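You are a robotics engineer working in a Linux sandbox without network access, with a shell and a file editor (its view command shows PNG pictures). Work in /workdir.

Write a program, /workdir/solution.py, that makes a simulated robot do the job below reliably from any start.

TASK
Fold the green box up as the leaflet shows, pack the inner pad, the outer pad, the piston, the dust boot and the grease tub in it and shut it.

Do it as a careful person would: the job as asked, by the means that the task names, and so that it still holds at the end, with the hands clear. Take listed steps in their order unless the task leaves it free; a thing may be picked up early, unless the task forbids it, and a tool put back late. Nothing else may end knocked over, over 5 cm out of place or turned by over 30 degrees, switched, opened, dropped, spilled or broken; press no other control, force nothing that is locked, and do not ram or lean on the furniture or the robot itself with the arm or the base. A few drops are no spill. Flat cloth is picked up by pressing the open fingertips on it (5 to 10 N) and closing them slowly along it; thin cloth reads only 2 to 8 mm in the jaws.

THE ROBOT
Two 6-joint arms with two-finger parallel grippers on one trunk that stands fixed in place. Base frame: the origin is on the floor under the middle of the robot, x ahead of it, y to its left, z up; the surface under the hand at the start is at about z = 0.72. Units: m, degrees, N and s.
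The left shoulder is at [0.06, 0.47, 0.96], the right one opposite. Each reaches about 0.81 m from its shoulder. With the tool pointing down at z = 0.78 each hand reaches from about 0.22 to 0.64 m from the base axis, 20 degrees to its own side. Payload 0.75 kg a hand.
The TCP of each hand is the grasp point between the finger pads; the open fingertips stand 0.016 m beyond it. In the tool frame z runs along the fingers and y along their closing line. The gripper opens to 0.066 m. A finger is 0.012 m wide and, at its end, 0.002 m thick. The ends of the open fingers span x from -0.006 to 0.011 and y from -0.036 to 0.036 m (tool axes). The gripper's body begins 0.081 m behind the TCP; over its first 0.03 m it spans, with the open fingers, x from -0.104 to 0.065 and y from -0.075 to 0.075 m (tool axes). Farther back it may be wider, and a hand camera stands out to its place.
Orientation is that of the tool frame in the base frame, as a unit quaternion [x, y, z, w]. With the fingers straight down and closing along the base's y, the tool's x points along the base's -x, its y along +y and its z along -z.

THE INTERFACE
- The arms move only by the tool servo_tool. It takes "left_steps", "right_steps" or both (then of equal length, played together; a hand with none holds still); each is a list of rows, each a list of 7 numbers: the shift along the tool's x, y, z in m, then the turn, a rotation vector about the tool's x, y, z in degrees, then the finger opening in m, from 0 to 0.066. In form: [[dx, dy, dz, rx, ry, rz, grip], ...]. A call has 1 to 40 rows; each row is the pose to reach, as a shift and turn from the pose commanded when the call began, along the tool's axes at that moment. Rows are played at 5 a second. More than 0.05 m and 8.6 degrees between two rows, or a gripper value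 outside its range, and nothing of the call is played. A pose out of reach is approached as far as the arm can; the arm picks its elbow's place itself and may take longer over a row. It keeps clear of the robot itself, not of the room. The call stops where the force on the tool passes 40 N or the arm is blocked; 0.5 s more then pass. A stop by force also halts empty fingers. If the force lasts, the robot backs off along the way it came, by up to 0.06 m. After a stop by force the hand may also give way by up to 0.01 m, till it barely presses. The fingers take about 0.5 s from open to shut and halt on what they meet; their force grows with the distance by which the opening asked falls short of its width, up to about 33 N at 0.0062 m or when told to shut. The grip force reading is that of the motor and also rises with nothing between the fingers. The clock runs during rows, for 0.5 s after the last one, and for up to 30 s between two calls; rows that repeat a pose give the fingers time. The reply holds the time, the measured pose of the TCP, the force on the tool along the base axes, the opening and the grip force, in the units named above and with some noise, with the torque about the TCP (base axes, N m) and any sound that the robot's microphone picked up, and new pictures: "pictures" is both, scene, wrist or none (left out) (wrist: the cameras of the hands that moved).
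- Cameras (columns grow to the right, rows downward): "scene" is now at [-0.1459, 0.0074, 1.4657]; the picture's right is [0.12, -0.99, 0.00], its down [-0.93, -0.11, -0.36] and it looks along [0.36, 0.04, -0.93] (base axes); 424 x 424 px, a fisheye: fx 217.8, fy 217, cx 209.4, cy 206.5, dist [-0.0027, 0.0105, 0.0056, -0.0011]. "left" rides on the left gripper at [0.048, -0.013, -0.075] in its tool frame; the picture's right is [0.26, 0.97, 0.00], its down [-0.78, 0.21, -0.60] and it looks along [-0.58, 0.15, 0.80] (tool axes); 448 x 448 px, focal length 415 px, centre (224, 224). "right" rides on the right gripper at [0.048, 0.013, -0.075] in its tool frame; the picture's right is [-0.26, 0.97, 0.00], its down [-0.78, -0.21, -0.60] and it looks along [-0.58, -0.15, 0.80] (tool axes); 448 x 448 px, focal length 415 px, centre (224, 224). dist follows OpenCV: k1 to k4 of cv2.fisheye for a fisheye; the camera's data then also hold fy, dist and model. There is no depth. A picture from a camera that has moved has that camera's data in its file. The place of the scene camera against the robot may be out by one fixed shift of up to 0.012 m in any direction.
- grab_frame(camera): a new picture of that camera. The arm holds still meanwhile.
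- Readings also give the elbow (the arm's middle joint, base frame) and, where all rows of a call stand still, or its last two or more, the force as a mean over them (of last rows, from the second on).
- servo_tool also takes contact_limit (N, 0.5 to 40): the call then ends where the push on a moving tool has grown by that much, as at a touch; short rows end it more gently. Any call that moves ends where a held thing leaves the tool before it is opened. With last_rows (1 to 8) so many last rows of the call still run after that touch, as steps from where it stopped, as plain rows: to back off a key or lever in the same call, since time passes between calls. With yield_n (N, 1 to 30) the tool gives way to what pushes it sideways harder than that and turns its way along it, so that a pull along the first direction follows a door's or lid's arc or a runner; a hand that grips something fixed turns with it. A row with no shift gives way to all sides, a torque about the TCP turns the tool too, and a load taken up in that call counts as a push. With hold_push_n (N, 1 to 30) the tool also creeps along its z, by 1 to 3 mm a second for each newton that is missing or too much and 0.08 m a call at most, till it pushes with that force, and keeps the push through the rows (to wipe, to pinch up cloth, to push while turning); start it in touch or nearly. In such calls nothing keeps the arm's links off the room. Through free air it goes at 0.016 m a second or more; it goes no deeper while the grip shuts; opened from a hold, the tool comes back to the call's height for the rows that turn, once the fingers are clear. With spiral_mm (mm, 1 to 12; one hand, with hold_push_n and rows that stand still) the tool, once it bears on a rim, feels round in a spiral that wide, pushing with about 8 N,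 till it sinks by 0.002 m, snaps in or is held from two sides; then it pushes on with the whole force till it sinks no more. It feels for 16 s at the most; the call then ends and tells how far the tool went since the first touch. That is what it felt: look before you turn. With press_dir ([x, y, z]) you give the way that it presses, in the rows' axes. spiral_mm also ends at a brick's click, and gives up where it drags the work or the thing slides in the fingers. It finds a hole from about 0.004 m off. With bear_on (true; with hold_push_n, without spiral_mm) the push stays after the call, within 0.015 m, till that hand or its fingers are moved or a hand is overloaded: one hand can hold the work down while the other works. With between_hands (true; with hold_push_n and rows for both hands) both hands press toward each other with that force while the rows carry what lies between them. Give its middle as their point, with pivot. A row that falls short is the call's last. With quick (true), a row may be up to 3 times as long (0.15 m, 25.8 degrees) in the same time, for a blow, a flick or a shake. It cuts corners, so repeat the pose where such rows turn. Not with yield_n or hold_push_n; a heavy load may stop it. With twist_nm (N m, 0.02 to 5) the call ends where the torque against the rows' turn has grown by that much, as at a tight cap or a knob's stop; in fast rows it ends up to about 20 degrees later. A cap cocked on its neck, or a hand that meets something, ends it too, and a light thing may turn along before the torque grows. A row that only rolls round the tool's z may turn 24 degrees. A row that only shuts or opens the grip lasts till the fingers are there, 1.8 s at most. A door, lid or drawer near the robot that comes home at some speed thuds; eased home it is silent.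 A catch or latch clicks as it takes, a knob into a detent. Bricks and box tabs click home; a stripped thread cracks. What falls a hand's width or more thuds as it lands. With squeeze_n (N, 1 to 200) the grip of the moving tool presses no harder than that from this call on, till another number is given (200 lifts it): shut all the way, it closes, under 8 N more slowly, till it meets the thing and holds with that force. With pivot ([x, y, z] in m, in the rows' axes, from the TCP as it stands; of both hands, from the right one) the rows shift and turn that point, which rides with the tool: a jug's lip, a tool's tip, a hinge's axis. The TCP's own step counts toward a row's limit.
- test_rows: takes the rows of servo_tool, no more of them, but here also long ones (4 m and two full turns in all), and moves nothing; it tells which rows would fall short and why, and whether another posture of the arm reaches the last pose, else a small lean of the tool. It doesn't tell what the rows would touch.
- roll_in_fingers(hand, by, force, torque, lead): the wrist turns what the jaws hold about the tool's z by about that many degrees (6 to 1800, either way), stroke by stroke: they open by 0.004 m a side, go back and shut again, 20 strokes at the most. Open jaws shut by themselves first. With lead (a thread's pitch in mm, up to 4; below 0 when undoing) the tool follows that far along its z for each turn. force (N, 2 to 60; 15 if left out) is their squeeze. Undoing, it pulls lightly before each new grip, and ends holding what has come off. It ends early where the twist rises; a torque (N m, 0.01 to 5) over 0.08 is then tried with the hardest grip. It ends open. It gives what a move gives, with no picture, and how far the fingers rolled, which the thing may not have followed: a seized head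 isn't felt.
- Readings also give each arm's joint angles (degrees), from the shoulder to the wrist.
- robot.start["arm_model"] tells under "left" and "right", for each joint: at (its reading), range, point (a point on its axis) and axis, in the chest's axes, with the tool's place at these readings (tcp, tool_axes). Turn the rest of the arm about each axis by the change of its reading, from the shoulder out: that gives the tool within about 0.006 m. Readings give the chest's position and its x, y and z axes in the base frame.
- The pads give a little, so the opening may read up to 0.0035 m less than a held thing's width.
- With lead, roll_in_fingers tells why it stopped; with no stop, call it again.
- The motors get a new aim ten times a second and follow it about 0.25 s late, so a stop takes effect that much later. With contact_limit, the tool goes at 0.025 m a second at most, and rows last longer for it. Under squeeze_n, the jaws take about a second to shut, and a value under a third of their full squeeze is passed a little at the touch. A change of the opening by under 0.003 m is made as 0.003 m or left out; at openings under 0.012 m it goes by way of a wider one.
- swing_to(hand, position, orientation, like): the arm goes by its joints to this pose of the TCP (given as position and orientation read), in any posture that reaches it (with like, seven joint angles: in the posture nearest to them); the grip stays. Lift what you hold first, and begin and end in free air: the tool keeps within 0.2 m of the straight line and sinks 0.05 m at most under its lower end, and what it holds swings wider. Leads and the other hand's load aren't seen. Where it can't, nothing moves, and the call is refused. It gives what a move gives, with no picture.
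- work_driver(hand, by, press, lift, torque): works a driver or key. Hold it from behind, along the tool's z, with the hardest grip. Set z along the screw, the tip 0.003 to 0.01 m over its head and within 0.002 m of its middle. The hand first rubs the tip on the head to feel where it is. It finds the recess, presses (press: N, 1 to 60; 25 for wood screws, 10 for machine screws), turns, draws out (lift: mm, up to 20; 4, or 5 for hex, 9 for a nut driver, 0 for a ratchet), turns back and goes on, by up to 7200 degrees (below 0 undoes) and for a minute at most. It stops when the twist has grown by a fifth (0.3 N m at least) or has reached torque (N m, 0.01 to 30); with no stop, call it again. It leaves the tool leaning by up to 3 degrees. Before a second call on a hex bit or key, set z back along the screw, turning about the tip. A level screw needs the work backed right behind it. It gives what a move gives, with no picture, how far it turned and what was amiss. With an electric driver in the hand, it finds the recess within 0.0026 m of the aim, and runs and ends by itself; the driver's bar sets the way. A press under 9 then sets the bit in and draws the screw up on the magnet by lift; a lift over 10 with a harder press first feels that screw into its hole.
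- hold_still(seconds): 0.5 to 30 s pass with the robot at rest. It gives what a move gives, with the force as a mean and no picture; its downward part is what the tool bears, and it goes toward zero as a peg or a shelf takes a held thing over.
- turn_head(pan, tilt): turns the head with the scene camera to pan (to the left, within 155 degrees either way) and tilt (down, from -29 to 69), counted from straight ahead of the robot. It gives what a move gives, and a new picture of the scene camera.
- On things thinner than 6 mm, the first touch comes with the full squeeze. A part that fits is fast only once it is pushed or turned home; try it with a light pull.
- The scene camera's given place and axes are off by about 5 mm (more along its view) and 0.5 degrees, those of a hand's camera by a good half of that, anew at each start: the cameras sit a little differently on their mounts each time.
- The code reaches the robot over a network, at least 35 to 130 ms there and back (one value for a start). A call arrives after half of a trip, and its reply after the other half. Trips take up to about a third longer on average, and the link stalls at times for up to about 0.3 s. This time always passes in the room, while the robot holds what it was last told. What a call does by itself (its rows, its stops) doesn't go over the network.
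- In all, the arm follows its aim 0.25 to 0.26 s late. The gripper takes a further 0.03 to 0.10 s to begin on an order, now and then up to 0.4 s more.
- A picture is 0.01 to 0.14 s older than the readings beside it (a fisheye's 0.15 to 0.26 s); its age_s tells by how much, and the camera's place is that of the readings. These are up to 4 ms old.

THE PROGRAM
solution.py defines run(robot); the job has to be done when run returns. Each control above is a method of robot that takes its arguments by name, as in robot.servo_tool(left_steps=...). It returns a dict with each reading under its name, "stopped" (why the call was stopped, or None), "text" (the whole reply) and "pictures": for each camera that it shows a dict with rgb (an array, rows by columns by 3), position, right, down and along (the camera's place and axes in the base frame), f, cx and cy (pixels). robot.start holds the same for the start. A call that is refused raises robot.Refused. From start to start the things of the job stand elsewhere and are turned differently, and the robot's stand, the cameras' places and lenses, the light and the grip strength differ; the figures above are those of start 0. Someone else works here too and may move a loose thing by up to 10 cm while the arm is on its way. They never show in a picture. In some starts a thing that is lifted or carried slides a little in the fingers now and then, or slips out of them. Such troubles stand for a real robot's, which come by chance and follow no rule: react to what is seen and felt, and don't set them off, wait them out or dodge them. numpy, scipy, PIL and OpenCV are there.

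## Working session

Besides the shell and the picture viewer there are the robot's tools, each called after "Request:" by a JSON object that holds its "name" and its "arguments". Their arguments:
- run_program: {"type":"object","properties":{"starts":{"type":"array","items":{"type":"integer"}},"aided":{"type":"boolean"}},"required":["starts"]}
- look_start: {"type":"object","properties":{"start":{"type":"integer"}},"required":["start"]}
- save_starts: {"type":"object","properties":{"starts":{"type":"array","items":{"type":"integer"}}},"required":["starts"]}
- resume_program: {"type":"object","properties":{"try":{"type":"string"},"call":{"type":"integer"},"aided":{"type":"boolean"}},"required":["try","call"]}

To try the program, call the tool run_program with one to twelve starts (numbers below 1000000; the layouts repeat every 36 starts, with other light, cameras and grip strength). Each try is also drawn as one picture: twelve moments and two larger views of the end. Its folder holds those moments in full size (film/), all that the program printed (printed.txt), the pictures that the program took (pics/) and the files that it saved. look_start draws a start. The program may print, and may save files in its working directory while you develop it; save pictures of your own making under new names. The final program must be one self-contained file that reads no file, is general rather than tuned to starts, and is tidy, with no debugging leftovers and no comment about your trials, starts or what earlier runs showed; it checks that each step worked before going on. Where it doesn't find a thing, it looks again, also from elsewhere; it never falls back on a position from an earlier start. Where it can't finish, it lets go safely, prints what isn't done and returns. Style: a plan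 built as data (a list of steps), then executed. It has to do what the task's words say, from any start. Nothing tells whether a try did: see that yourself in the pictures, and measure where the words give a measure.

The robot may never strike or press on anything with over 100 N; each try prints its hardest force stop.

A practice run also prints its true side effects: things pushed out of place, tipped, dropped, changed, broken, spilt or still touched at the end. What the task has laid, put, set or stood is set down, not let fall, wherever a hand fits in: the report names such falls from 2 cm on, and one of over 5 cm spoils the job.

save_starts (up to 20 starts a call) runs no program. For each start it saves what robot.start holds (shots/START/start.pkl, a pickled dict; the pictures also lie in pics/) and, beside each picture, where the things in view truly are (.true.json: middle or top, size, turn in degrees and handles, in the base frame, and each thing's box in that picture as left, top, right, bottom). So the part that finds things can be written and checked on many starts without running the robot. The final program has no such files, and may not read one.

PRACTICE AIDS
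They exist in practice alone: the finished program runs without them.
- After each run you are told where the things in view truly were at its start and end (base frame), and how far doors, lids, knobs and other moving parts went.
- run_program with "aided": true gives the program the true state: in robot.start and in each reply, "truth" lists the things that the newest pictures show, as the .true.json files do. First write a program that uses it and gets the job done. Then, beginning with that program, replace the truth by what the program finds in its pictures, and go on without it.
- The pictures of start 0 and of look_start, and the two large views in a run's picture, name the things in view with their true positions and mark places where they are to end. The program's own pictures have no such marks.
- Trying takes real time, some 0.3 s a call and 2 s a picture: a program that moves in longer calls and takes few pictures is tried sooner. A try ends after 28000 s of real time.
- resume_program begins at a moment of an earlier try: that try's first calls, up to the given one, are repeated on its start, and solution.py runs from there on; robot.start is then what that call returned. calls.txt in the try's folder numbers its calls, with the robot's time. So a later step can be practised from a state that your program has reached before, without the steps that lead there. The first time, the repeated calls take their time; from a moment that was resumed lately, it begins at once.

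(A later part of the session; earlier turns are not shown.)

```bash
cd /workdir; cat src/b_kin.py src/f_rig.py src/g_room.py
```

```text
# ---------------------------------------------------------------- the arms' geometry

UPPER, ELBOW_SET, FORE, HAND = np.hypot(.3, .06), np.degrees(np.arctan2(.06, .3)), .3, .2
Q_LOW, Q_HIGH = vec(-175, -104, 2, -175, -105, -175), vec(175, 70, 178, 175, 126, 175)
SIDE = {'left': 1., 'right': -1.}
SHOULDER = {h: vec(.06, .47 * SIDE[h], .96) for h in HANDS}
MIRROR = np.diag([1., -1., 1.])


def links(hand, q):
    """The tool's pose, and a point and the axis of each joint, at the joint angles q (degrees)."""
    s = SIDE[hand]
    A = turn(EZ, -s * q[0])
    elbow = SHOULDER[hand] + A @ turn(EY, q[1] + ELBOW_SET) @ EZ * UPPER
    B = A @ turn(EY, q[1] + q[2] - 90)
    wrist = elbow + B[:, 0] * FORE
    C = B @ turn(EX, -s * q[3]) @ turn(EY, q[4])
    T = frame(C @ turn(EX, -s * q[5]) @ turn(EY, 90), wrist + C[:, 0] * HAND)
    points = np.array([SHOULDER[hand], SHOULDER[hand], elbow, wrist, wrist, wrist])
    axes = np.array([-s * EZ, A[:, 1], A[:, 1], -s * B[:, 0], C[:, 1], -s * C[:, 0]])
    return T, points, axes


def jacobian(hand, q):
    """Shift and turn of the TCP for each radian of each joint."""
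    T, points, axes = links(hand, q)
    return np.vstack([np.cross(axes, T[:3, 3] - points).T, axes.T])


def joints_for(hand, T, like=None):
    """The joint angles that give the tool pose T (elbow up), or None if the wrist cannot get there."""
    s = SIDE[hand]
    w = T[:3, 3] - T[:3, 2] * HAND - SHOULDER[hand]
    d = np.linalg.norm(w)
    if not .05 < d < UPPER + FORE - 1e-4:
        return None
    q0 = -s * np.degrees(np.arctan2(w[1], w[0]))
    rise = np.degrees(np.arcsin(w[2] / d))
    q1 = 90 - rise - np.degrees(np.arccos((UPPER ** 2 + d * d - FORE ** 2) / (2 * UPPER * d))) - ELBOW_SET
    q2 = 180 + ELBOW_SET - np.degrees(np.arccos((UPPER ** 2 + FORE ** 2 - d * d) / (2 * UPPER * FORE)))
    M = (turn(EZ, -s * q0) @ turn(EY, q1 + q2 - 90)).T @ T[:3, :3] @ turn(EY, -90)
    a, b, c = np.degrees([np.arctan2(M[1, 0], -M[2, 0]), np.arccos(np.clip(M[0, 0], -1, 1)), np.arctan2(M[0, 1], M[0, 2])])
    both = [vec(q0, q1, q2, -s * a, b, -s * c), vec(q0, q1, q2, wrap(180 - s * a), -b, wrap(180 - s * c))]
    return both[0] if like is None else min(both, key=lambda q: np.abs(q - like).sum())


def slack(q):
    """How many degrees the joints have left to their limits; a nearly straight elbow or wrist counts as a limit."""
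    return -90. if q is None else min((q - Q_LOW).min(), (Q_HIGH - q).min(), q[2] - ELBOW_SET - 10, abs(q[4]) - 9)


# ---------------------------------------------------------------- the robot

STIFFNESS = vec(200, 280, 380, 40, 100, 20)
FRICTION = vec(.15, 1.1, .45, .3, .35, .25)
SAG = vec(0, 2.7, .7, 0, 0, 0)


class Trouble(Exception):
    """A step did not work."""


class Arm:
    """What is known of one arm: its readings, its last command, and how both differ from the truth."""

    def __init__(self, hand):
        self.hand = hand
        self.errors = np.zeros(15)
        self.mount = CAMERA[hand]
        self.lead = np.array([-FRICTION, FRICTION])
        self.way = np.zeros(6)
        self.astray = False
        self.q = self.goal = self.command = self.read = self.grip = self.width = None

    def true_pose(self, q, errors=None):
        e = self.errors if errors is None else errors
        return frame(p=e[6:9]) @ links(self.hand, q + np.degrees(e[:6]))[0] @ nudge(e[9:])

    def joints(self, T, like=None):
        """The joint readings at which the tool truly has the pose T."""
        e = self.errors
        q = joints_for(self.hand, frame(p=-e[6:9]) @ T @ inv(nudge(e[9:])), like)
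        return None if q is None else q - np.degrees(e[:6])

    @property
    def pose(self):
        return self.true_pose(self.q)

    @property
    def aim(self):
        return self.true_pose(self.goal)

    def push(self, q, force):
        """How far the joints must be told to go on for the fingertips to push with this force."""
        J = jacobian(self.hand, q)
        lever = links(self.hand, q)[0][:3, :3] @ TIP
        return np.degrees(J.T @ np.r_[force, np.cross(lever, force)] / STIFFNESS)

    def sag(self, q):
        T, points, axes = links(self.hand, q)
        return SAG * (np.cross(apply(T, (0, 0, -.1)) - points, EZ) * axes).sum(1)

    def ahead(self, q):
        """The lead that the joints need against their sag, and against their friction the way that they go now."""
        return self.sag(q) + self.lead.mean(0) + self.way * (self.lead[1] - self.lead[0]) / 2

    def resting(self):
        """The command that a stop leaves behind: it holds the arm where it is."""
        return links(self.hand, self.q + self.sag(self.q))[0]


def between(A, B, grip):
    """As few rows as will take the tool from one commanded pose to another."""
    D = inv(A) @ B
    n = int(max(np.linalg.norm(D[:3, 3]) / .049, np.degrees(np.linalg.norm(rotvec(D[:3, :3]))) / 8.5)) + 1
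    return [(blend(A, B, k / n), grip) for k in range(1, n + 1)]


class Rig:
    """Moves the tools along true paths, and takes pictures."""

    def __init__(self, robot):
        self.robot = robot
        self.arm = {h: Arm(h) for h in HANDS}
        self.scene_error, self.carrying = np.eye(4), False
        self.log = []
        self.take(robot.start)
        for arm in self.arm.values():
            arm.command, arm.goal, arm.grip = arm.read, arm.q, arm.width

    def take(self, reply):
        self.reply = reply
        for h, arm in self.arm.items():
            q = np.delete(reply[h + '_joint angles'], 2)
            arm.read = frame(Rotation.from_quat(reply[h + '_orientation']).as_matrix(), reply[h + '_position'])
            J = jacobian(h, q)[:3]
            miss = arm.read[:3, 3] - links(h, q)[0][:3, 3]
            arm.q = q + np.degrees(J.T @ np.linalg.solve(J @ J.T + .05 * np.eye(3), miss))
            arm.width, arm.force = reply[h + '_gripper_width'], np.array(reply[h + '_contact_force'])
        self.log.append(dict(reply={k: v for k, v in reply.items() if k != 'pictures'}, n=self.robot.n, state=dump_state(self), scene_error=self.scene_error, arms={h: pickle.loads(pickle.dumps(vars(a))) for h, a in self.arm.items()}))  # DEV

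    def swing(self, hand, T, like=None):
        arm = self.arm[hand]
        q = joints_for(hand, T, like)
        self.take(self.robot.swing_to(hand=hand, position=T[:3, 3].tolist(), orientation=Rotation.from_matrix(T[:3, :3]).as_quat().tolist(),
                                      like=np.insert(q, 2, 0).tolist()))
        arm.way, arm.command, arm.goal, arm.astray = np.zeros(6), T, q, False

    def send(self, tracks, **options):
        """Plays commanded poses with openings, a list for each hand. Card that gives way between the fingers does not end it."""
        length = max(map(len, tracks.values()))
        tracks = {h: track + track[-1:] * (length - len(track)) for h, track in tracks.items()}
        done, slips = 0, 0
        while done < length:
            count = min(40, length - done)
            for h, track in tracks.items():
                for k in range(1, count):
                    if np.linalg.norm(rotvec(self.arm[h].command[:3, :3].T @ track[done + k][0][:3, :3])) > np.radians(100):
                        count = min(count, k)
            steps = {}
            for h, track in tracks.items():
                moves = [(inv(self.arm[h].command) @ T, grip) for T, grip in track[done:done + count]]
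                steps[h + '_steps'] = [[*D[:3, 3].tolist(), *np.degrees(rotvec(D[:3, :3])).tolist(), float(grip)] for D, grip in moves]
                self.arm[h].command, self.arm[h].grip = track[done + count - 1]
            self.take(self.robot.servo_tool(**steps, **options))
            stopped = self.reply['stopped']
            if stopped or any('out of reach' in key for key in self.reply): print('stopped:', stopped, [v for k, v in self.reply.items() if 'out of reach' in k])  # DEV
            if stopped and 'left the tool' in stopped and not self.carrying and slips < 4:
                row = done + max(0, int(re.search(r'\d+', stopped)[0]) - 2)
                rest = {h: tracks[h][row:] if h in tracks else [(arm.command, arm.grip)] for h, arm in self.arm.items()}
                for h, arm in self.arm.items():
                    arm.command = arm.resting()
                    rest[h] = between(arm.command, *rest[h][0]) + rest[h][1:]
                length = max(map(len, rest.values()))
                tracks, done, slips = {h: track + track[-1:] * (length - len(track)) for h, track in rest.items()}, 0, slips + 1
            elif stopped or any('out of reach' in key for key in self.reply):
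                for h in HANDS if stopped else tracks:
                    arm = self.arm[h]
                    arm.command, arm.goal, arm.way, arm.astray = arm.resting(), arm.q, np.zeros(6), True
                return False
            else:
                done += count
        return True

    def track(self, hand, joints, grip=None, force=None, after=()):
        """The commands that take the joints through these readings, after some that are still to be sent."""
        arm = self.arm[hand]
        grips = np.broadcast_to(arm.grip if grip is None else grip, len(joints))
        forces = np.broadcast_to(np.zeros(3) if force is None else force, (len(joints), 3))
        rows, last, held = [], after[-1][0] if after else arm.command, arm.goal.copy()
        for q, grip, force in zip(joints, grips, forces):
            moved = np.abs(q - held) > .12
            arm.way, held = np.where(moved, np.sign(q - held), arm.way), np.where(moved, q, held)
            T = links(hand, q + arm.ahead(q) + arm.push(q, force))[0]
            rows += between(last, T, grip)
            last = T
        arm.goal = joints[-1]
        return rows

    def line(self, hand, poses, step=.025):
        """Joint readings along straight lines through these true poses."""
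        arm = self.arm[hand]
        A, joints = arm.aim, [arm.goal]
        for B in poses:
            n = int(max(np.linalg.norm(B[:3, 3] - A[:3, 3]) / step, np.degrees(np.linalg.norm(rotvec(A[:3, :3].T @ B[:3, :3]))) / min(6.5, step * 500))) + 1
            for k in range(1, n + 1):
                joints.append(arm.joints(blend(A, B, k / n), joints[-1]))
                if slack(joints[-1]) < -1:
                    raise Trouble(f'the {hand} hand cannot reach {B[:3, 3].round(3)}')
            A = B
        return joints[1:]

    def sweep(self, hand, q):
        """Joint readings along a straight line in the joints."""
        start = self.arm[hand].goal
        poses = [links(hand, start + (q - start) * s)[0] for s in np.linspace(0, 1, 13)]
        cost = max(max(np.linalg.norm(B[:3, 3] - A[:3, 3]) / .04, np.degrees(np.linalg.norm(rotvec(A[:3, :3].T @ B[:3, :3]))) / 7.5)
                   for A, B in zip(poses, poses[1:]))
        n = int(12 * cost) + 1
        return [start + (q - start) * k / n for k in range(1, n + 1)]

    def move(self, hand, poses, step=.025, grip=None, force=None, **options):
        poses = poses if isinstance(poses, list) else [poses]
        return self.send({hand: self.track(hand, self.line(hand, poses, step), grip, force)}, **options)

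    def follow(self, hand, stroke, **options):
        """Goes through the points of a stroke; the opening changes in steps that the fingers can make."""
        arm, rows = self.arm[hand], []
        before = given = arm.grip
        for way in stroke:
            joints, grips = self.line(hand, [way.pose], way.step), []
            for grip in np.linspace(before, way.grip, len(joints) + 1)[1:]:
                if abs(grip - given) >= .003 or grip == way.grip in (0, WIDE):
                    given = grip
                grips.append(given)
            rows += self.track(hand, joints, grips, way.force, rows)
            rows += rows[-1:] * way.wait
            before = way.grip
        return self.send({hand: rows}, **options)

    def wait(self, seconds):
        self.take(self.robot.hold_still(seconds=seconds))

    def press_home(self, hand, force, seconds, most=20.):
        """Stays at the goal for a while, pushing along a force as hard as it takes for the fingertips to be there."""
        arm, way = self.arm[hand], unit(force)
        for _ in range(int(seconds / 1.5)):
            miss = np.dot(apply(arm.aim, TIP) - apply(arm.pose, TIP), way)
            force = way * np.clip(np.dot(force, way) + 700 * miss, 0, most)
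            if not self.send({hand: self.track(hand, [arm.goal], force=force) * 5}):
                return False
        return True

    def settle(self, hand, within=.0012, tries=3):
        """In free air: brings the joints to their goal, and learns their friction on the way."""
        arm = self.arm[hand]
        for _ in range(tries):
            miss = arm.goal - arm.q
            if np.linalg.norm(apply(arm.aim, TIP) - apply(arm.pose, TIP)) < within:
                break
            for j in np.flatnonzero(np.abs(miss) > .1):
                if arm.way[j]:
                    arm.lead[int(arm.way[j] > 0), j] += .5 * miss[j]
                arm.way[j] = np.sign(miss[j])
            self.send({hand: self.track(hand, [arm.goal])})

    def look(self, camera):
        """A new picture, with the camera where it truly is."""
        reply = self.robot.grab_frame(camera=camera)
        view = View(reply['pictures'][camera])
        if camera == 'scene':
            view.pose = view.pose @ self.scene_error
        else:
            arm = self.arm[camera]
            view.hand, view.q = camera, arm.q
            view.pose = arm.pose @ arm.mount
            view.hidden = finger_mask(view, arm.mount, arm.width)
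        self.log.append(dict(snap=camera, pic=reply['pictures'][camera], truth=reply.get('truth'), pose=view.pose, hidden=np.packbits(view.hidden > 0), q=getattr(view, 'q', None)))  # DEV
        return view


def tool_pose(tip, z, y, finger=0, width=0.):
    """The tool's pose with a fingertip (the one at +y or -y; 0 for the middle) at tip, its z as given and its y as near to y as may be."""
    z = unit(z)
    y = unit(np.asarray(y, float) - z * np.dot(y, z))
    R = np.array([np.cross(y, z), y, z]).T
    return frame(R, tip - R @ (TIP + EY * finger * width / 2))


PARK = {h: tool_pose((.33, .47 * SIDE[h], 1.03), -EZ, EY) for h in HANDS}


def calibrate(rig, views, scene, pose):
    """Finds the errors of both arms' readings, and of the scene camera's place, from pictures of the flat blank. Gives the blank's pose."""
    for h, arm in rig.arm.items():
        arm.mount = find_mount(h, [v for v in views if v.hand == h])
    spread = np.r_[np.tile(np.r_[np.radians([.8, 1, 1, 2.5, 2, 2.5]), [.004] * 3, [.004] * 3, [.006] * 3], 2), .02, .02, .05]

    def unpack(x):
        return {'left': x[:15], 'right': x[15:30]}, frame(turn(EZ, yaw_of(pose) + np.degrees(x[32])), pose[:3, 3] + (x[30], x[31], 0))

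    x, seen = np.zeros(33), []
    for rough in (True, False):
        errors, box = unpack(x)
        seen = []
        for view in views:
            arm = rig.arm[view.hand]
            view.pose, view.hidden = arm.true_pose(view.q, errors[view.hand]) @ arm.mount, finger_mask(view, arm.mount, WIDE)
            guess = find_blank(view, TABLE, box, .07)[0] if rough else box
            fit = Fit([view], guess, box_spread=(1e-5, .01), camera_spread=(.02, 4.), reaches=(24, 16, 12, 8, 5, 3, 3) if rough else (8, 5, 3, 3))
            if fit.count > 60 and fit.share > .6:
                spread_of_view = np.linalg.inv(fit.information[6:, 6:] + np.eye(6)) + np.diag([.0005 ** 2] * 3 + [.0015 ** 2] * 3)
                seen.append((view, inv(fit.cameras[0]) @ fit.pose, np.linalg.cholesky(np.linalg.inv(spread_of_view)).T))

        def misses(x):
            errors, box = unpack(x)
            out = [x / spread]
            for view, box_in_camera, weight in seen:
                arm = rig.arm[view.hand]
                D = box_in_camera @ inv(box) @ arm.true_pose(view.q, errors[view.hand]) @ arm.mount
                out.append(weight @ np.r_[D[:3, 3], cv2.Rodrigues(D[:3, :3])[0][:, 0]])
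            return np.concatenate(out)

        for scale in (100, 10, 3, 3):
            r = misses(x)
            J = np.array([(misses(x + 1e-6 * e) - r) / 1e-6 for e in np.eye(33)]).T
            w = np.r_[np.ones(33), np.repeat(1 / (1 + (r[33:].reshape(-1, 6) ** 2).mean(1) / scale ** 2), 6)]
            x = x - np.linalg.solve(J.T @ (J * w[:, None]), J.T @ (w * r))
    errors, box = unpack(x)
    for h, arm in rig.arm.items():
        arm.errors = errors[h]
    print('calibration', [v.hand[0] for v, _, _ in seen], np.sqrt((r[33:].reshape(-1, 6) ** 2).mean(1)).round(1))  # DEV
    for view in views:
        view.pose = rig.arm[view.hand].true_pose(view.q) @ rig.arm[view.hand].mount
    given = scene.pose
    scene.pose = box @ inv(pose) @ given
    fit = Fit([scene], box, box_spread=(1e-5, .01), camera_spread=(.01, .7))
    rig.scene_error = inv(given) @ fit.cameras[0]
    scene.pose = fit.cameras[0]
    return box, {h: sum(v.hand == h for v, _, _ in seen) for h in HANDS}


# ---------------------------------------------------------------- keeping clear

def _hand_balls():
    """Balls that cover a hand, in its tool axes: x, y, z, radius, and the finger that each rides on."""
    balls = [(x, y, -85, 15, 0) for x in (-10, 10) for y in range(-63, 64, 21)]
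    balls += [(x, y, -79, 16, 0) for x in (33, 52) for y in (-18, 0, 18)]
    balls += [(x, 0, -114, 26, 0) for x in (-82, -56, -30)]
    balls += [(0, 0, z, radius, 0) for z, radius in ((-128, 42), (-163, 46), (-200, 44))]
    for s in (-1, 1):
        for up in (2, 8, 15, 23, 33, 45, 60):
            radius = 1.5 + .18 * up
            balls += [(x, s * (1 + .26 * up), 16 - up, radius, s) for x in (-2.5 - .36 * up + radius, 3, 8.2 + .3 * up - radius)]
    balls = np.array(balls, float)
    return balls[:, :3] / 1000, balls[:, 3] / 1000, balls[:, 4]


BALL_POINT, BALL_RADIUS, BALL_FINGER = _hand_balls()
ARM_SHARES = np.linspace(.12, 1, 8)[:, None]
RADII = np.r_[BALL_RADIUS, .056, .056, .053, .044, .04, .04, .04, .04]
ON_FINGER = np.r_[BALL_FINGER != 0, np.zeros(len(ARM_SHARES), bool)]


def arm_balls(arm, q, width):
    """The middles of the balls that cover a hand and its forearm."""
    _, points, _ = links(arm.hand, q)
    hand = apply(arm.true_pose(q), BALL_POINT + np.outer(BALL_FINGER, EY) * width / 2)
    return np.vstack([hand, points[3] + (points[2] - points[3]) * ARM_SHARES])


class Way:
    """A point of a stroke: the tool's pose, the opening asked, the push, the length of a row on the way there,
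    the opening expected, and how many rows it stays."""

    def __init__(self, pose, grip, force=(0, 0, 0), step=.025, width=None, wait=0):
        self.pose, self.grip, self.force, self.step, self.wait = pose, grip, np.asarray(force, float), step, wait
        self.width = grip if width is None else width


def raised(pose, height):
    return frame(p=EZ * height) @ pose


class Room:
    """What stands on the bench, and the motions that keep clear of it."""

    def __init__(self, rig):
        self.rig = rig
        rig.room = self  # DEV
        self.box, self.angles = None, {}
        self.bench, self.parts, self.views = None, {}, []
        self.load = {h: np.zeros((0, 4)) for h in HANDS}

    def panels(self, but=(), above=0.):
        frames = panel_frames(self.angles)
        return [block(self.box @ frames[name], (*outline.min(0), 0), (*outline.max(0), CARD))
                for name, (_, _, _, outline) in PANELS.items()
                if name not in but and self.box is not None and (outline @ frames[name][2, :2]).max() + frames[name][2, 3] > above - CARD]

    def gauge(self, hand, touch=None, beside=None):
        """A function that tells how clear a posture is. The fingers may meet the bench and what touch names.
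        The other hand is where it stands now, or at the point beside."""
        arm, other = (self.rig.arm[h] for h in (hand, OTHER[hand]))
        others = arm_balls(other, other.joints(beside.pose), beside.width) if beside else arm_balls(other, other.q, other.width)
        fixed = [DECK] + [PARTS[name].solid(pose) for name, pose in self.parts.items() if name not in (touch or ())]
        for_body = [BENCH] + self.panels()
        for_fingers = for_body if touch is None else self.panels(touch, .008)
        load = self.load[hand]

        def clearance(q, width):
            balls = arm_balls(arm, q, width)
            gaps = np.min([distances(balls, fixed), self.bench.clearance(balls), (cdist(balls, others) - RADII).min(1) - .004], 0) - RADII
            body = distances(balls[~ON_FINGER], for_body) - RADII[~ON_FINGER]
            fingers = distances(balls[ON_FINGER], for_fingers) - RADII[ON_FINGER]
            least = min(gaps.min(), body.min(), fingers.min())
            if len(load):
                held = apply(arm.true_pose(q), load[:, :3])
                least = min(least, (np.minimum(distances(held, fixed + for_fingers), self.bench.clearance(held)) - load[:, 3]).min())
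            return least
        return clearance

    def choose(self, hand, options, touch=(), beside=None, room=.012):
        """The best of some strokes, each given with a cost of its own, as (cost, stroke); the stroke is None if none will do.
        A stroke is a list of points, or a tuple of such lists."""
        arm, clearance = self.rig.arm[hand], self.gauge(hand, touch, beside)
        best = (np.inf, None)
        for cost, stroke in sorted(options, key=lambda option: option[0]):
            if cost >= best[0]:
                break
            joints, free, ways = [None], np.inf, sum(stroke, []) if isinstance(stroke, tuple) else stroke
            for way in ways:
                joints.append(arm.joints(way.pose, joints[-1]))
                free = min(free, slack(joints[-1]))
                if free < 3.5 or joints[-1][4] * joints[1][4] < 0:
                    break
            else:
                cost += 3 * max(0, 1 - free / 14) + abs(joints[1][5] - arm.goal[5]) / 1500
                gap = min(clearance(q, way.width) for q, way in zip(joints[1:], ways)) if cost < best[0] else 0
                cost += 5 * max(0, 1 - gap / room)
                if gap > .001 and cost < best[0]:
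                    best = (cost, stroke)
                    self.note = f'cost {cost:.2f} slack {free:.0f} gap {gap * 1000:.0f} q {joints[1].round()}'  # DEV
        return best

    def pair(self, holder, holds, held, jobs):
        """The hold that goes best with the other hand's jobs, each given as (options, touch). Gives (cost of all, hold)."""
        costs = sorted((self.choose(holder, [option], held) for option in holds), key=lambda pair: pair[0])
        best = (np.inf, None)
        for cost, stroke in costs[:16]:
            for options, touch in jobs:
                if cost < best[0]:
                    cost += self.choose(OTHER[holder], options, touch, stroke[-1])[0]
            if cost < best[0]:
                best = (cost, stroke)
        return best

    def best(self, hand, options, touch, what):
        stroke = self.choose(hand, options, touch)[1]
        if stroke is None:
            raise Trouble(f'the {hand} hand cannot get at the {what}')
        print(what, hand, (stroke[0][0] if isinstance(stroke, tuple) else stroke[0]).pose[:3, 2].round(2), self.note)  # DEV
        return stroke

    def travel(self, hand, goal, grip=None):
        """Takes a hand through free air to a pose."""
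        arm, clearance = self.rig.arm[hand], self.gauge(hand)
        if arm.astray:
            self.rig.swing(hand, raised(arm.read, .01), arm.q)
        grip = arm.grip if grip is None else grip
        width = max(grip, arm.width)
        start, end, park = arm.goal, arm.joints(goal), arm.joints(PARK[hand])
        ends = [clearance(q, width) for q in (start, end)]

        def lifted(q, height):
            pose = arm.true_pose(q)
            return arm.joints(frame(p=(0, SIDE[hand] * height[1], height[0])) @ pose, q)

        def worst(route):
            legs = [a + (b - a) * s for a, b in zip(route, route[1:]) for s in np.linspace(0, 1, 3 + int(np.abs(b - a).max() / 5))]
            return min(clearance(q, width) for q in legs)

        heights = ((.04, 0), (.06, .05), (.1, .02), (.1, .1), (.16, .08), (.14, .18))
        routes = [[start, end]] + [[start, lifted(start, h), lifted(end, h), end] for h in heights]
        routes += [[start, lifted(start, h), np.r_[park[:5], (start[5] + end[5]) / 2], lifted(end, h), end] for h in heights]
        best = (-np.inf, None)
        for route in routes:
            if all(q is not None for q in route) and min(map(slack, route[1:])) > 1:
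                best = max(best, (worst(route), route), key=lambda pair: pair[0])
                if best[0] > min(.02, min(ends) - .001):
                    break
        if best[0] < min(.003, min(ends) - .002):
            raise Trouble(f'the {hand} hand finds no free way')
        rows = []
        for q in best[1][1:]:
            rows += self.rig.track(hand, self.rig.sweep(hand, q), grip, after=rows)
        if not self.rig.send({hand: rows}):
            raise Trouble(f'the {hand} hand was stopped on its way')

    def park(self, hand):
        self.travel(hand, PARK[hand])
```

```bash
cd /workdir; cat src/e_parts.py src/f_map.py src/h_survey.py src/k_shift.py exp/devkit.py
```

```text
# ---------------------------------------------------------------- finding the parts
# A part is an upright solid of one tone. Its pose is the one at which that tone ends just where its outline should be seen.

def ramp(x, zero, one):
    return np.clip((x - zero) / (one - zero), 0, 1)


def tones(view):
    """For each pixel, from 0 to 1, how far it has each of the tones that tell the things on the bench apart."""
    if not hasattr(view, 'tones'):
        r, g, b = cv2.split(cv2.GaussianBlur(view.rgb, (0, 0), .7) + 4)
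        warm, yellow = np.log(r / g), np.log(g / b)
        grey = ramp(np.abs(warm + yellow), .42, .2) * ramp(np.abs(warm), .3, .18)
        view.tones = {'red': ramp(warm, .35, .6) * ramp(yellow, .45, .25),
                      'orange': np.maximum(ramp(warm, .3, .48) * ramp(yellow, .45, .65), ramp(r, 215, 245) * ramp(warm, .15, .22)),
                      'dark': np.maximum(ramp(np.abs(warm + yellow), .5, .3) * ramp(np.abs(warm), .3, .2) * ramp(view.light, 150, 110), ramp(view.light / (cv2.dilate(view.light, np.ones((5, 5))) + 1), .7, .5) * ramp(view.light, 80, 50)),
                      'grey': grey,
                      'blue': ramp(warm, -.05, -.12) * ramp(yellow, -.08, -.16),
                      'yellow': ramp(warm, -.05, .05) * ramp(warm, .46, .38) * ramp(yellow, .56, .66),
                      'wood': ramp(warm, .1, .16) * ramp(warm, .46, .38) * ramp(yellow, .17, .25) * ramp(yellow, .66, .56) * ramp(view.light, 12, 20)}
    return view.tones


def disc(radius):
    return np.array([(np.cos(a), np.sin(a)) for a in np.radians(np.arange(0, 360, 15))]) * radius


class Part:
    """A loose part. Its layers of the one tone are each an outline, a hole and two depths under its top, in millimetres."""

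    def __init__(self, name, height, tone, squeeze, *layers):
        self.name, self.height, self.tone, self.squeeze, self.layers = name, height, tone, squeeze, layers
        self.half = np.max(layers[0][0], 0) / 1000
        self.round = np.ptp(self.half) < .002

    def solid(self, pose):
        return block(pose, (*-self.half, 0), (*self.half, self.height))

    def shadow(self, toward, yaw, cell, size):
        """A mask of the part as it shows in the plane of its top, from a camera that lies this far to the side for each unit of height."""
        mask = np.zeros((2 * size + 1,) * 2, np.uint8)
        for outline, hole, start, end in self.layers:
            for depth in np.linspace(start, end, 2 + int((end - start) * np.linalg.norm(toward))):
                shapes = [(np.array(shape) @ turn(EZ, yaw)[:2, :2].T + toward * depth) / 1000 for shape in (outline, hole) if shape is not None]
                cv2.fillPoly(mask, [np.round((shape / cell + size) * 16).astype(np.int32) for shape in shapes], 1, shift=4)
        return mask

    def guesses(self, view, top, middle, reach, cell=.003):
        """The few places and turns at which a rough pattern of the part fits a picture best."""
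        grid = np.arange(-reach - .06, reach + .06, cell)
        x, y = np.meshgrid(middle[0] + grid, middle[1] + grid)
        P = apply(inv(view.pose), np.stack([x, y, np.full(x.shape, top - self.layers[-1][3] / 2000)], -1))
        uv = view.pixels(P)
        known = view.inside(uv, 0) & (P[..., 2] > .02) & (sample(view.hidden, uv) < .5)
        tone, fits = (sample(tones(view)[self.tone], uv) * known).astype(np.float32), []
        yaws = [0] if self.round else range(0, 180, 15)
        for yaw in yaws:
            inside = self.shadow(np.zeros(2), yaw, cell, 20)
            wide, wider = (cv2.dilate(cv2.morphologyEx(inside, cv2.MORPH_CLOSE, np.ones((13, 13))), cv2.getStructuringElement(cv2.MORPH_ELLIPSE, (k, k))) for k in (3, 7))
            fits.append(cv2.filter2D(tone, -1, inside / inside.sum() - (wider - wide) / (wider - wide).sum()))
        best, which = np.max(fits, 0), np.argmax(fits, 0)
        peaks = np.argwhere((best == cv2.dilate(best, np.ones((7, 7)))) & (best > .15) & (np.hypot(x - middle[0], y - middle[1]) < reach))
        peaks = sorted(map(tuple, peaks), key=lambda k: -best[k])[:4]
        return [vec(x[k], y[k], yaws[which[k]] + flip) for k in peaks for flip in ([0] if self.round else (0, 180))]

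    def refine(self, view, top, pose, scales):
        """Shifts and turns a pose (x, y, yaw) until the tone ends most sharply at the part's outline. Gives it with that sharpness."""
        cell, size = .0005, 180
        mask = self.shadow((view.pose[:2, 3] - pose[:2]) / (view.pose[2, 3] - top), pose[2], cell, size)
        rim = np.vstack([c[::8, 0] for c in cv2.findContours(mask, cv2.RETR_LIST, cv2.CHAIN_APPROX_NONE)[0] if len(c) > 60])
        soft = cv2.GaussianBlur(mask.astype(np.float32), (0, 0), 3)
        normal = -np.stack([slope[rim[:, 1], rim[:, 0]] for slope in np.gradient(soft)[::-1]], 1)
        normal /= np.linalg.norm(normal, axis=1, keepdims=True) + 1e-9
        probes, yaw = (rim - size) * cell + normal * vec(-.003, -.0014, .0008, .003)[:, None, None], pose[2]
        steps = np.array([(i, j, k) for i in (0, -1, 1) for j in (0, -1, 1) for k in ([0] if self.round else (0, -1, 1))]) * vec(.001, .001, 1.5)
        for scale in scales:
            poses = pose + scale * steps
            uv = view.project(np.array([apply(frame(turn(EZ, a - yaw), (x, y, top)), np.pad(probes, ((0, 0), (0, 0), (0, 1)))) for x, y, a in poses]))
            seen = (view.inside(uv, 0) & (sample(view.hidden, uv) < .5)).all(1)
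            sharp = np.tensordot(sample(tones(view)[self.tone], uv), (.5, .5, -.5, -.5), (1, 0))
            score = (sharp * seen).sum(1) / np.maximum(seen.sum(1), .75 * len(rim))
            pose = poses[score.argmax()]
        return score.max(), pose

    def find(self, view, middle, reach, level=TABLE):
        """The part's pose within reach of a place, and how well it matches (0 to 1)."""
        top = level + self.height
        rough = [self.refine(view, top, guess, (3, 3, 3, 2, 1)) for guess in self.guesses(view, top, middle, reach)]
        if not rough:
            return None, 0.
        score, (x, y, yaw) = self.refine(view, top, max(rough, key=lambda pair: pair[0])[1], (1, 1, .4, .4))
        return frame(turn(EZ, yaw), (x, y, level)), score


PLATE = _both([(32, -21), (36, -5.5), (44, -5.5), (44, 4), (39, 4), (37.5, 7), (23, 18.3), (8, 20.8)])
LINING = _both([(27.5, -17), (32, 4), (20, 14), (8, 16.5)])
PARTS = {part.name: part for part in (
    Part('inner pad', .016, 'red', 22, (PLATE, None, 0, 5)),
    Part('outer pad', .016, 'dark', 22, (PLATE, None, 0, 5), (LINING, None, 5, 16)),
    Part('piston', .026, 'grey', 15, (disc(17), None, 0, 1)),
    Part('dust boot', .016, 'dark', 5, (disc(21.5), disc(16), 3, 13), (disc(19), disc(16), 0, 16)),
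    Part('grease tub', .024, 'orange', 8, (disc(18), None, 0, 5)))}


# ---------------------------------------------------------------- a map of the bench
# Where a ray ends on bare bench, nothing stands in its way. What no such ray has passed through is taken as solid,
# up to a height not much over its width.

def block(pose, low, high):
    """A solid between two corners, in the axes of a pose."""
    low, high = np.asarray(low, float), np.asarray(high, float)
    return inv(pose @ frame(p=(low + high) / 2)), (high - low) / 2


def distances(points, solids):
    """How far each point lies outside of the nearest solid."""
    if not solids:
        return np.full(len(points), 1.)
    T, half = (np.array(column) for column in zip(*solids))
    d = np.abs(points @ T[:, :3, :3].transpose(0, 2, 1) + T[:, None, :3, 3]) - half[:, None]
    return (np.linalg.norm(np.maximum(d, 0), axis=2) + np.minimum(d.max(2), 0)).min(0)


DECK = block(np.eye(4), (-.5, -.8, TABLE + .02), (.183, .8, .836))
BENCH = block(np.eye(4), (0, -1, 0), (1.2, 1, TABLE))


def blank_solids(pose):
    return [block(pose, (*outline.min(0), 0), (*outline.max(0), CARD)) for _, _, _, outline in PANELS.values()]


class Bench:
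    """The bench's extent, the bare places on it, and the heights of what stands on it apart from the job's own things."""
    CORNER, CELL, SHAPE = vec(.1, -.8, TABLE), .006, (130, 260, 50)

    def __init__(self, views, own):
        self.places = self.CORNER + self.CELL * np.moveaxis(np.indices((*self.SHAPE[:2], 1)), 0, -1)[:, :, 0]
        masks = [self.bare_pixels(view, own) for view in views]

        def shows(view, mask, points):
            P = apply(inv(view.pose), points)
            uv = view.pixels(P)
            return view.inside(uv, 0) & (P[..., 2] > .03) & (sample(mask.astype(np.float32), uv) > .9)

        def opened(mask, size):
            return cv2.morphologyEx(mask.astype(np.uint8), cv2.MORPH_OPEN, np.ones((size, size)))

        bare, seen = (np.any([shows(view, pair[k], self.places) for view, pair in zip(views, masks)], 0) for k in (0, 1))
        patches = ndimage.label(opened(bare, 6))[0]
        largest = (patches == np.bincount(patches.ravel())[1:].argmax() + 1).astype(np.uint8)
        self.top = cv2.fillConvexPoly(np.zeros_like(largest), cv2.convexHull(cv2.findNonZero(largest)), 1) > 0
        self.bare = self.top & (bare | (distances(self.places.reshape(-1, 3), own) < .008).reshape(bare.shape))
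        standing = opened(seen & ndimage.binary_erosion(self.top, iterations=3, border_value=1) & ~self.bare, 2) > 0
        columns = self.places[standing][:, None] + np.outer(np.arange(self.SHAPE[2]), EZ * self.CELL)
        solid = np.zeros(self.SHAPE, bool)
        solid[standing] = ~np.any([shows(view, pair[0] | (tones(view)['blue'] > .5), columns) for view, pair in zip(views, masks)], 0)
        solid[standing, :2] = True
        solid = ndimage.binary_propagation(solid & (np.arange(self.SHAPE[2]) == 0), mask=solid)
        things, count = ndimage.label(standing)
        widths = 2 * ndimage.maximum(ndimage.distance_transform_edt(standing), things, np.arange(count + 1))
        solid &= np.arange(self.SHAPE[2]) < (1.3 * widths + 3)[things][:, :, None]
        solid = np.logical_or.accumulate(solid[:, :, ::-1], 2)[:, :, ::-1]
        self.heights = solid.sum(2) * self.CELL
        self.field = (ndimage.distance_transform_edt(~solid) - .5) * self.CELL

    @staticmethod
    def bare_pixels(view, own):
        """Which pixels show bare bench, a long strip of tape or the flat blank, and which show the bench's level at all and not the robot."""
        uv = np.moveaxis(np.indices(view.light.shape[::-1], np.float32), 0, -1).transpose(1, 0, 2)
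        known = (view.hidden < .5) & (np.maximum(*(-view.onto(uv, z)[..., 0] for z in (.836, .8))) < -.19)
        wood = tones(view)['wood'] > .5
        count, strips = cv2.connectedComponents((tones(view)['yellow'] >= .5).astype(np.uint8))
        for k in np.flatnonzero(np.bincount(strips.ravel())[1:] > 30) + 1:
            sides = cv2.minAreaRect(view.onto(uv[strips == k], TABLE)[:, :2].astype(np.float32))[1]
            wood[strips == k] = max(sides) > 2.5 * min(sides)
        green = view.share > .15
        wood[green] = distances(view.onto(uv[green], TABLE), own) < .008
        size = 3 if view.dist is not None else 7
        return cv2.morphologyEx((wood & known).astype(np.uint8), cv2.MORPH_OPEN, np.ones((size, size))) > 0, known

    def clearance(self, points):
        """How far each point is from what stands on the bench."""
        return ndimage.map_coordinates(self.field, ((points - self.CORNER) / self.CELL).T, order=1, mode='nearest')




# ---------------------------------------------------------------- looking round

# Camera places for the calibration, in the blank's axes: the eye, the point looked at, and the wrist's roll.
CALIBRATION = {'left': (((-.06, .16, .27), (0, .1, 0), -70), ((0, .1, .3), (0, 0, 0), 0), ((-.05, .12, .28), (0, .05, 0), 80)),
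               'right': (((-.02, -.2, .26), (0, -.03, 0), -60), ((-.14, -.2, .22), (0, -.03, 0), 0), ((-.1, -.16, .27), (0, 0, 0), 70))}
# Views of the bench, in the robot's axes: the hand, the eye, and the place looked at.
OVERVIEW = (('right', (.4, -.1, 1.1), (.33, -.1)), ('right', (.36, -.2, 1.1), (.53, -.1)), ('right', (.42, -.32, 1.1), (.36, -.38)),
            ('right', (.42, -.58, 1.), (.44, -.22)), ('left', (.4, .2, 1.1), (.55, .08)), ('left', (.38, .08, 1.), (.4, -.3)))
FURTHER_VIEWS = [('left' if y > .02 else 'right', (min(x, .4), y + (.1 if y > .02 else -.1), 1.08), (x, y))
                 for y in (-.15, .05, -.35, .25, .45, -.55) for x in (.28, .45, .62)]
SURE = .68


def camera_poses(hand, eye, target, step=30):
    """Tool poses that put a hand's camera at a place, looking at a point."""
    z = unit(np.asarray(target) - eye)
    for roll in range(0, 360, step):
        y = turn(z, roll) @ unit(np.cross(z, (.3, .5, .81)))
        yield frame(np.array([np.cross(y, z), y, z]).T, eye) @ inv(CAMERA[hand])


def look_from(room, hand, options):
    """A picture from the best of some poses, each given with a cost; None if the hand gets to none of them."""
    stroke = room.choose(hand, [(cost, [Way(pose, WIDE)]) for cost, pose in options], None, room=.025)[1]
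    if stroke is None:
        return None
    room.travel(hand, stroke[0].pose, WIDE)
    return room.rig.look(hand)


def look_at(room, hand, eye, target, roll=0):
    """A picture of a point from about a place, with the wrist rolled about so far."""
    arm, options = room.rig.arm[hand], []
    if room.rig.arm[OTHER[hand]].aim[1, 3] * SIDE[hand] > -.3:
        room.park(OTHER[hand])
    for back in (0, .2, .4):
        for pose in camera_poses(hand, eye + back * (SHOULDER[hand] + (.25, 0, .15) - eye), target, 12):
            q = arm.joints(pose)
            if slack(q) > 4 and q[4] > 12:
                options.append((5 * back + abs(q[5] - roll) / 60 + abs(q[3]) / 120, pose))
    return look_from(room, hand, options)


def blank_from_head(rig):
    """A picture by the head in which the flat blank shows well, and the blank's pose in it."""
    for pan, tilt in ((10, 58), (35, 55), (-20, 55)):
        rig.take(rig.robot.turn_head(pan=pan, tilt=tilt))
        scene = View(rig.reply['pictures']['scene'])
        pose, match = find_blank(scene, TABLE)
        if match > .4:
            return scene, Fit([scene], pose, box_spread=(.02, 5), camera_spread=(1e-4, .01)).pose
    raise Trouble('the blank is not in sight')


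def get_bearings(room):
    """Finds the blank, and calibrates both arms on it. Does that again if the blank was moved meanwhile."""
    rig = room.rig
    for hand in HANDS:
        rig.swing(hand, PARK[hand])
    scene, pose = blank_from_head(rig)
    for _ in range(3):
        room.box, room.bench, views = pose, Bench([scene], blank_solids(pose)), []
        for hand in HANDS:
            views += [look_at(room, hand, apply(pose, eye), apply(pose, target), roll) for eye, target, roll in CALIBRATION[hand]]
            room.park(hand)
        before, (scene, pose) = pose, blank_from_head(rig)
        if np.abs(apply(inv(before) @ pose, PANELS['lid'][1]) - PANELS['lid'][1]).max() < .004:
            room.box, used = calibrate(rig, list(filter(None, views)), scene, pose)
            if min(used.values()) > 1:
                room.views = [scene, *filter(None, views)]
                return
            scene, pose = blank_from_head(rig)
    raise Trouble('the arms could not be calibrated on the blank')


def survey(room):
    """Finds the parts, and maps the rest of the bench."""
    views, found = room.views, {name: (None, 0.) for name in PARTS}
    for k, (hand, eye, target) in enumerate([*OVERVIEW, *FURTHER_VIEWS]):
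        if k >= len(OVERVIEW) and min(score for _, score in found.values()) > SURE:
            break
        view = look_at(room, hand, vec(*eye), vec(*target, TABLE))
        if view:
            views.append(view)
            for name, part in PARTS.items():
                found[name] = max(found[name], part.find(view, target, .26), key=lambda pair: pair[1])
    print('parts', {n: (p is not None and p[:2, 3].round(3).tolist(), round(float(s), 2)) for n, (p, s) in found.items()}, len(views))  # DEV
    missing = [name for name, (_, score) in found.items() if score < SURE]
    if missing:
        raise Trouble('not in sight: ' + ', '.join(missing))
    room.parts = {name: pose for name, (pose, _) in found.items()}
    room.bench = Bench(views, blank_solids(room.box) + [PARTS[name].solid(pose) for name, pose in room.parts.items()])
    for hand in HANDS:
        room.park(hand)
# ---------------------------------------------------------------- holding and shifting the box with shut fingertips

def leaning(hand, point, leans=(0, 12, 22, 32), rolls=range(0, 360, 45), away=None):
    """Ways to point the tool down at a point, leaning toward its shoulder or another way, as (cost, z, y)."""
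    away = unit((SHOULDER[hand] - point) * (1, 1, 0)) if away is None else away
    for lean in leans:
        R = turn(np.cross(EZ, away), lean)
        for roll in rolls:
            yield lean / 30, R @ -EZ, R @ turn(EZ, roll) @ away


def shift_blank(room, goal, press=9.):
    """Slides the blank to a pose, with a fingertip of each hand on it."""
    rig, start = room.rig, room.box
    spots = {'left': [(x, y) for y in (.17, .1, .04) for x in (0, .075, -.075)], 'right': [(x, y) for y in (-.15, -.1, -.04) for x in (0, .075, -.075)]}
    strokes, chosen = {}, {}
    for hand in HANDS:
        options = []
        for k, spot in enumerate(spots[hand]):
            points = [apply(T, (*spot, CARD)) for T in (start, blend(start, goal, .5), goal)]
            for cost, z, y in leaning(hand, points[1]):
                stroke = [Way(tool_pose(p, z, y), 0.) for p in (points[0] + EZ * .06, *points, points[2] + EZ * .06)]
                options.append((cost + .4 * (k // 3) + abs(spot[0]) * 3, stroke))
        stroke = room.choose(hand, options, NAMES)[1]
        if stroke is None:
            raise Trouble(f'the {hand} hand cannot reach the blank')
        print(hand, apply(inv(start) @ stroke[1].pose, TIP).round(3), stroke[1].pose[:3, 2].round(2), room.note)  # DEV
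        room.travel(hand, stroke[0].pose, 0.)
        strokes[hand] = stroke
    spots = {h: apply(inv(start) @ s[1].pose, TIP) for h, s in strokes.items()}
    count = int(max(np.linalg.norm(apply(goal, p) - apply(start, p)) for p in spots.values()) / .01) + 2
    tracks = {}
    for hand, spot in spots.items():
        arm, R = rig.arm[hand], strokes[hand][0].pose[:3, :3]
        drag = .6 * press * unit(apply(goal, spot) - apply(start, spot) + 1e-6)
        rows = [(0, height, 0, 0) for height in (.04, .02, .01, .005, 0)] + [(0, 0, 1, 0)] * 2
        rows += [(s, 0, 1, 1) for s in np.linspace(0, 1, count)] + [(1, 0, 1, 1), (1, 0, 1, 0), (1, 0, .4, 0), (1, .01, 0, 0), (1, .035, 0, 0), (1, .06, 0, 0)]
        joints = [arm.goal]
        for s, height, _, _ in rows:
            joints.append(arm.joints(frame(R, apply(blend(start, goal, s), spot) + EZ * height - R @ TIP), joints[-1]))
        tracks[hand] = rig.track(hand, joints[1:], 0., [drag * along - EZ * press * down for _, _, down, along in rows])
    rig.send(tracks)
    room.box = goal


def finger_end(depth):
    """The corners of the last stretch of the finger at +y, from its tip."""
    return np.array([(x, y, -up) for up in (0, depth) for x in (-.0049 - .364 * up, .0046 + .25 * up) for y in (.1 * up, .002 + .425 * up)])


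def hold_options(room, hand, spots, away, force=17., backing=False, lean=24):
    """Ways to press a flat panel down at one of some spots, with the tool leaning away from the other hand's work.
    With backing, the spot is the foot of a side wall, and the fingers stand where they keep that wall from leaning in."""
    options, away = [], room.box[:3, :3] @ unit(away)
    for k, spot in enumerate(spots):
        point = apply(room.box, (*spot, CARD))
        for cost, z, y in leaning(hand, point, (lean, lean + 7, lean - 7, lean + 14), range(0, 360, 90 if backing else 45), away):
            down = over = tool_pose(point, z, y)
            if backing:
                outward = np.sign(spot[0]) * room.box[:3, 0]
                shut = np.vstack([finger_end(.046 / -z[2]) * (1, s, 1) for s in (1, -1)])
                down = frame(p=-outward * (shut @ down[:3, :3].T @ outward).max()) @ down
                over = frame(p=-outward * .018) @ down
            options.append((.3 * k + abs(cost - lean / 30) + .6 * abs(np.dot(down[:3, 0], away)),
                            [Way(raised(over, .07), 0.), Way(raised(over, .025), 0.), Way(raised(down, .008), 0., step=.012), Way(down, 0., step=.004),
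                             Way(down, 0., -EZ * force, wait=1)]))
    return options


def hold(room, hand, panel, spots, away, work=None, **how):
    options, held = hold_options(room, hand, spots, away, **how), (panel, 'sideL', 'sideR') if how.get('backing') else (panel,)
    if work:
        cost, stroke = room.pair(hand, options, held, work)
        if stroke is None:
            raise Trouble('no way for both hands')
        options = [(0, stroke)]
        print('pair cost %.2f' % cost)  # DEV
    stroke = room.best(hand, options, held, panel)
    room.travel(hand, stroke[0].pose, 0.)
    room.rig.follow(hand, stroke[1:])


def let_go(room, hand):
    arm = room.rig.arm[hand]
    room.rig.follow(hand, [Way(arm.aim, arm.grip), Way(raised(arm.aim, .01), arm.grip, step=.006), Way(raised(arm.aim, .07), arm.grip)])


def drag(room, hand, goal, spots=((0, 0),), force=14.):
    """Slides the box without turning it, by a fingertip on its floor."""
    way, options = (goal - room.box[:3, 3]) * (1, 1, 0), []
    for k, spot in enumerate(spots):
        point = apply(room.box, (*spot, CARD))
        for cost, z, y in leaning(hand, point):
            down, there = (tool_pose(p, z, y) for p in (point, point + way))
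            options.append((.3 * k + cost, [Way(raised(down, .08), 0.), Way(raised(down, .012), 0.), Way(down, 0., step=.004), Way(down, 0., -EZ * force, wait=1),
                                            Way(there, 0., force * (.6 * unit(way) - EZ), .01, wait=1), Way(there, 0., -force * EZ, wait=1)]))
    stroke = room.best(hand, options, NAMES, 'floor')
    room.travel(hand, stroke[0].pose, 0.)
    room.rig.follow(hand, stroke[1:])
    room.box = frame(p=way) @ room.box
    let_go(room, hand)
import pickle, base64, zlib
class Counted:
    def __init__(s, robot, n=0): s.r, s.n, s.start, s.Refused = robot, n, robot.start, robot.Refused
    def __getattr__(s, k):
        f = getattr(s.r, k)
        def g(*a, **kw):
            s.n += 1
            return f(*a, **kw)
        return g
SHORT = {'left side': 'sideL', 'right side': 'sideR', 'front wall': 'front', 'wall top': 'top', 'inner wall': 'inner', 'back wall': 'back', 'lid': 'lid', 'lid flap': 'flap',
         'left front ear': 'fearL', 'right front ear': 'fearR', 'left back ear': 'bearL', 'right back ear': 'bearR', 'left lid wing': 'wingL', 'right lid wing': 'wingR'}
def truth_of(truth):
    A, B = {}, None
    for t in truth or []:
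        if 'now' in t and t['name'][10:] in SHORT: A[SHORT[t['name'][10:]]] = t['now']
        if t['name'] == 'green box': B = t
    return A, B
SHOWN = {}
def say(rig, tag, hand=None, box=None):
    A, B = truth_of(rig.reply.get('truth'))
    s = f'{rig.robot.n} {tag:10s}'
    if hand:
        a = rig.arm[hand]; tip = apply(inv(box) @ a.pose, TIP) * 1000; aim = apply(inv(box) @ a.aim, TIP) * 1000
        s += ' tip %.0f %.0f %.1f miss %.1f %.1f %.1f' % (*tip, *(tip - aim)) + ' F %.0f %.0f %.0f' % tuple(box[:3, :3].T @ a.force) + ' w %.1f g %.0f' % (a.width * 1000, rig.reply[hand + '_grasp_force'])
    s += " | " + " ".join(f"{k} {v:.1f}" for k, v in sorted(A.items()) if abs(v - SHOWN.get(k, 0)) > .45); SHOWN.update({k: v for k, v in A.items() if abs(v - SHOWN.get(k, 0)) > .45})
    if B: s += ' | %.0f %.0f %.0f y%.0f t%.0f' % (*np.array(B['centre']) * 1000, B['yaw'], B['tilt'])
    for k in rig.reply:
        if 'sound' in k or 'hear' in k or k != 'text' and 'click' in str(rig.reply[k])[:200]: s += f' {k}={rig.reply[k]}'
    print(s)
def dump_state(rig):
    room = getattr(rig, 'room', None)
    if room is None: return None
    return pickle.dumps({k: v for k, v in vars(room).items() if k not in ('rig', 'bench', 'views', 'note')})
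def pack_bench(b): return dict(top=b.top, bare=b.bare, heights=np.round(b.heights / b.CELL).astype(np.uint8))
def unpack_bench(d):
    b = Bench.__new__(Bench); b.top, b.bare, b.heights = d['top'], d['bare'], d['heights'] * Bench.CELL
    b.places = b.CORNER + b.CELL * np.moveaxis(np.indices((*b.SHAPE[:2], 1)), 0, -1)[:, :, 0]
    b.field = (ndimage.distance_transform_edt(np.arange(b.SHAPE[2]) >= d['heights'][..., None]) - .5) * b.CELL
    return b
def lab(robot):
    if RESUME is None:
        rig = Rig(Counted(robot)); return rig, Room(rig)
    d = pickle.loads(zlib.decompress(base64.b64decode(RESUME)))
    rig = Rig(Counted(robot, d['n'])); room = Room(rig)
    for h, a in rig.arm.items(): vars(a).update(d['arms'][h])
    rig.scene_error = d['scene_error']; vars(room).update(d['state']); room.bench = unpack_bench(d['bench'])
    return rig, room
def save(rig):
    if getattr(rig.room, 'bench', None): rig.log.append(dict(bench=pack_bench(rig.room.bench)))
    pickle.dump(rig.log, open('log.pkl', 'wb'))
def sync(rig, room, tag='', hand=None): say(rig, tag, hand, room.box)
def truth_pose(truth, angles):
    A, B = truth_of(truth); F = panel_frames({**angles, **A}); a, b = [], []
    for t in truth or []:
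        n = 'floor' if t['name'] == 'green box' else SHORT.get(t['name'][10:]) if 'now' in t else None
        if n and n[:4] != 'wing':
            o = PANELS[n][3]; a.append(apply(F[n], (*(o.min(0) + o.max(0)) / 2, CARD / 2))[:2]); b.append(t['centre'][:2])
    if len(a) < 3: return None
    a, b = np.array(a), np.array(b); u, v = a - a.mean(0), b - b.mean(0)
    R = turn(EZ, np.degrees(np.arctan2((u[:, 0] * v[:, 1] - u[:, 1] * v[:, 0]).sum(), (u * v).sum())))
    return frame(R, (*(b.mean(0) - R[:2, :2] @ a.mean(0)), TABLE))
```

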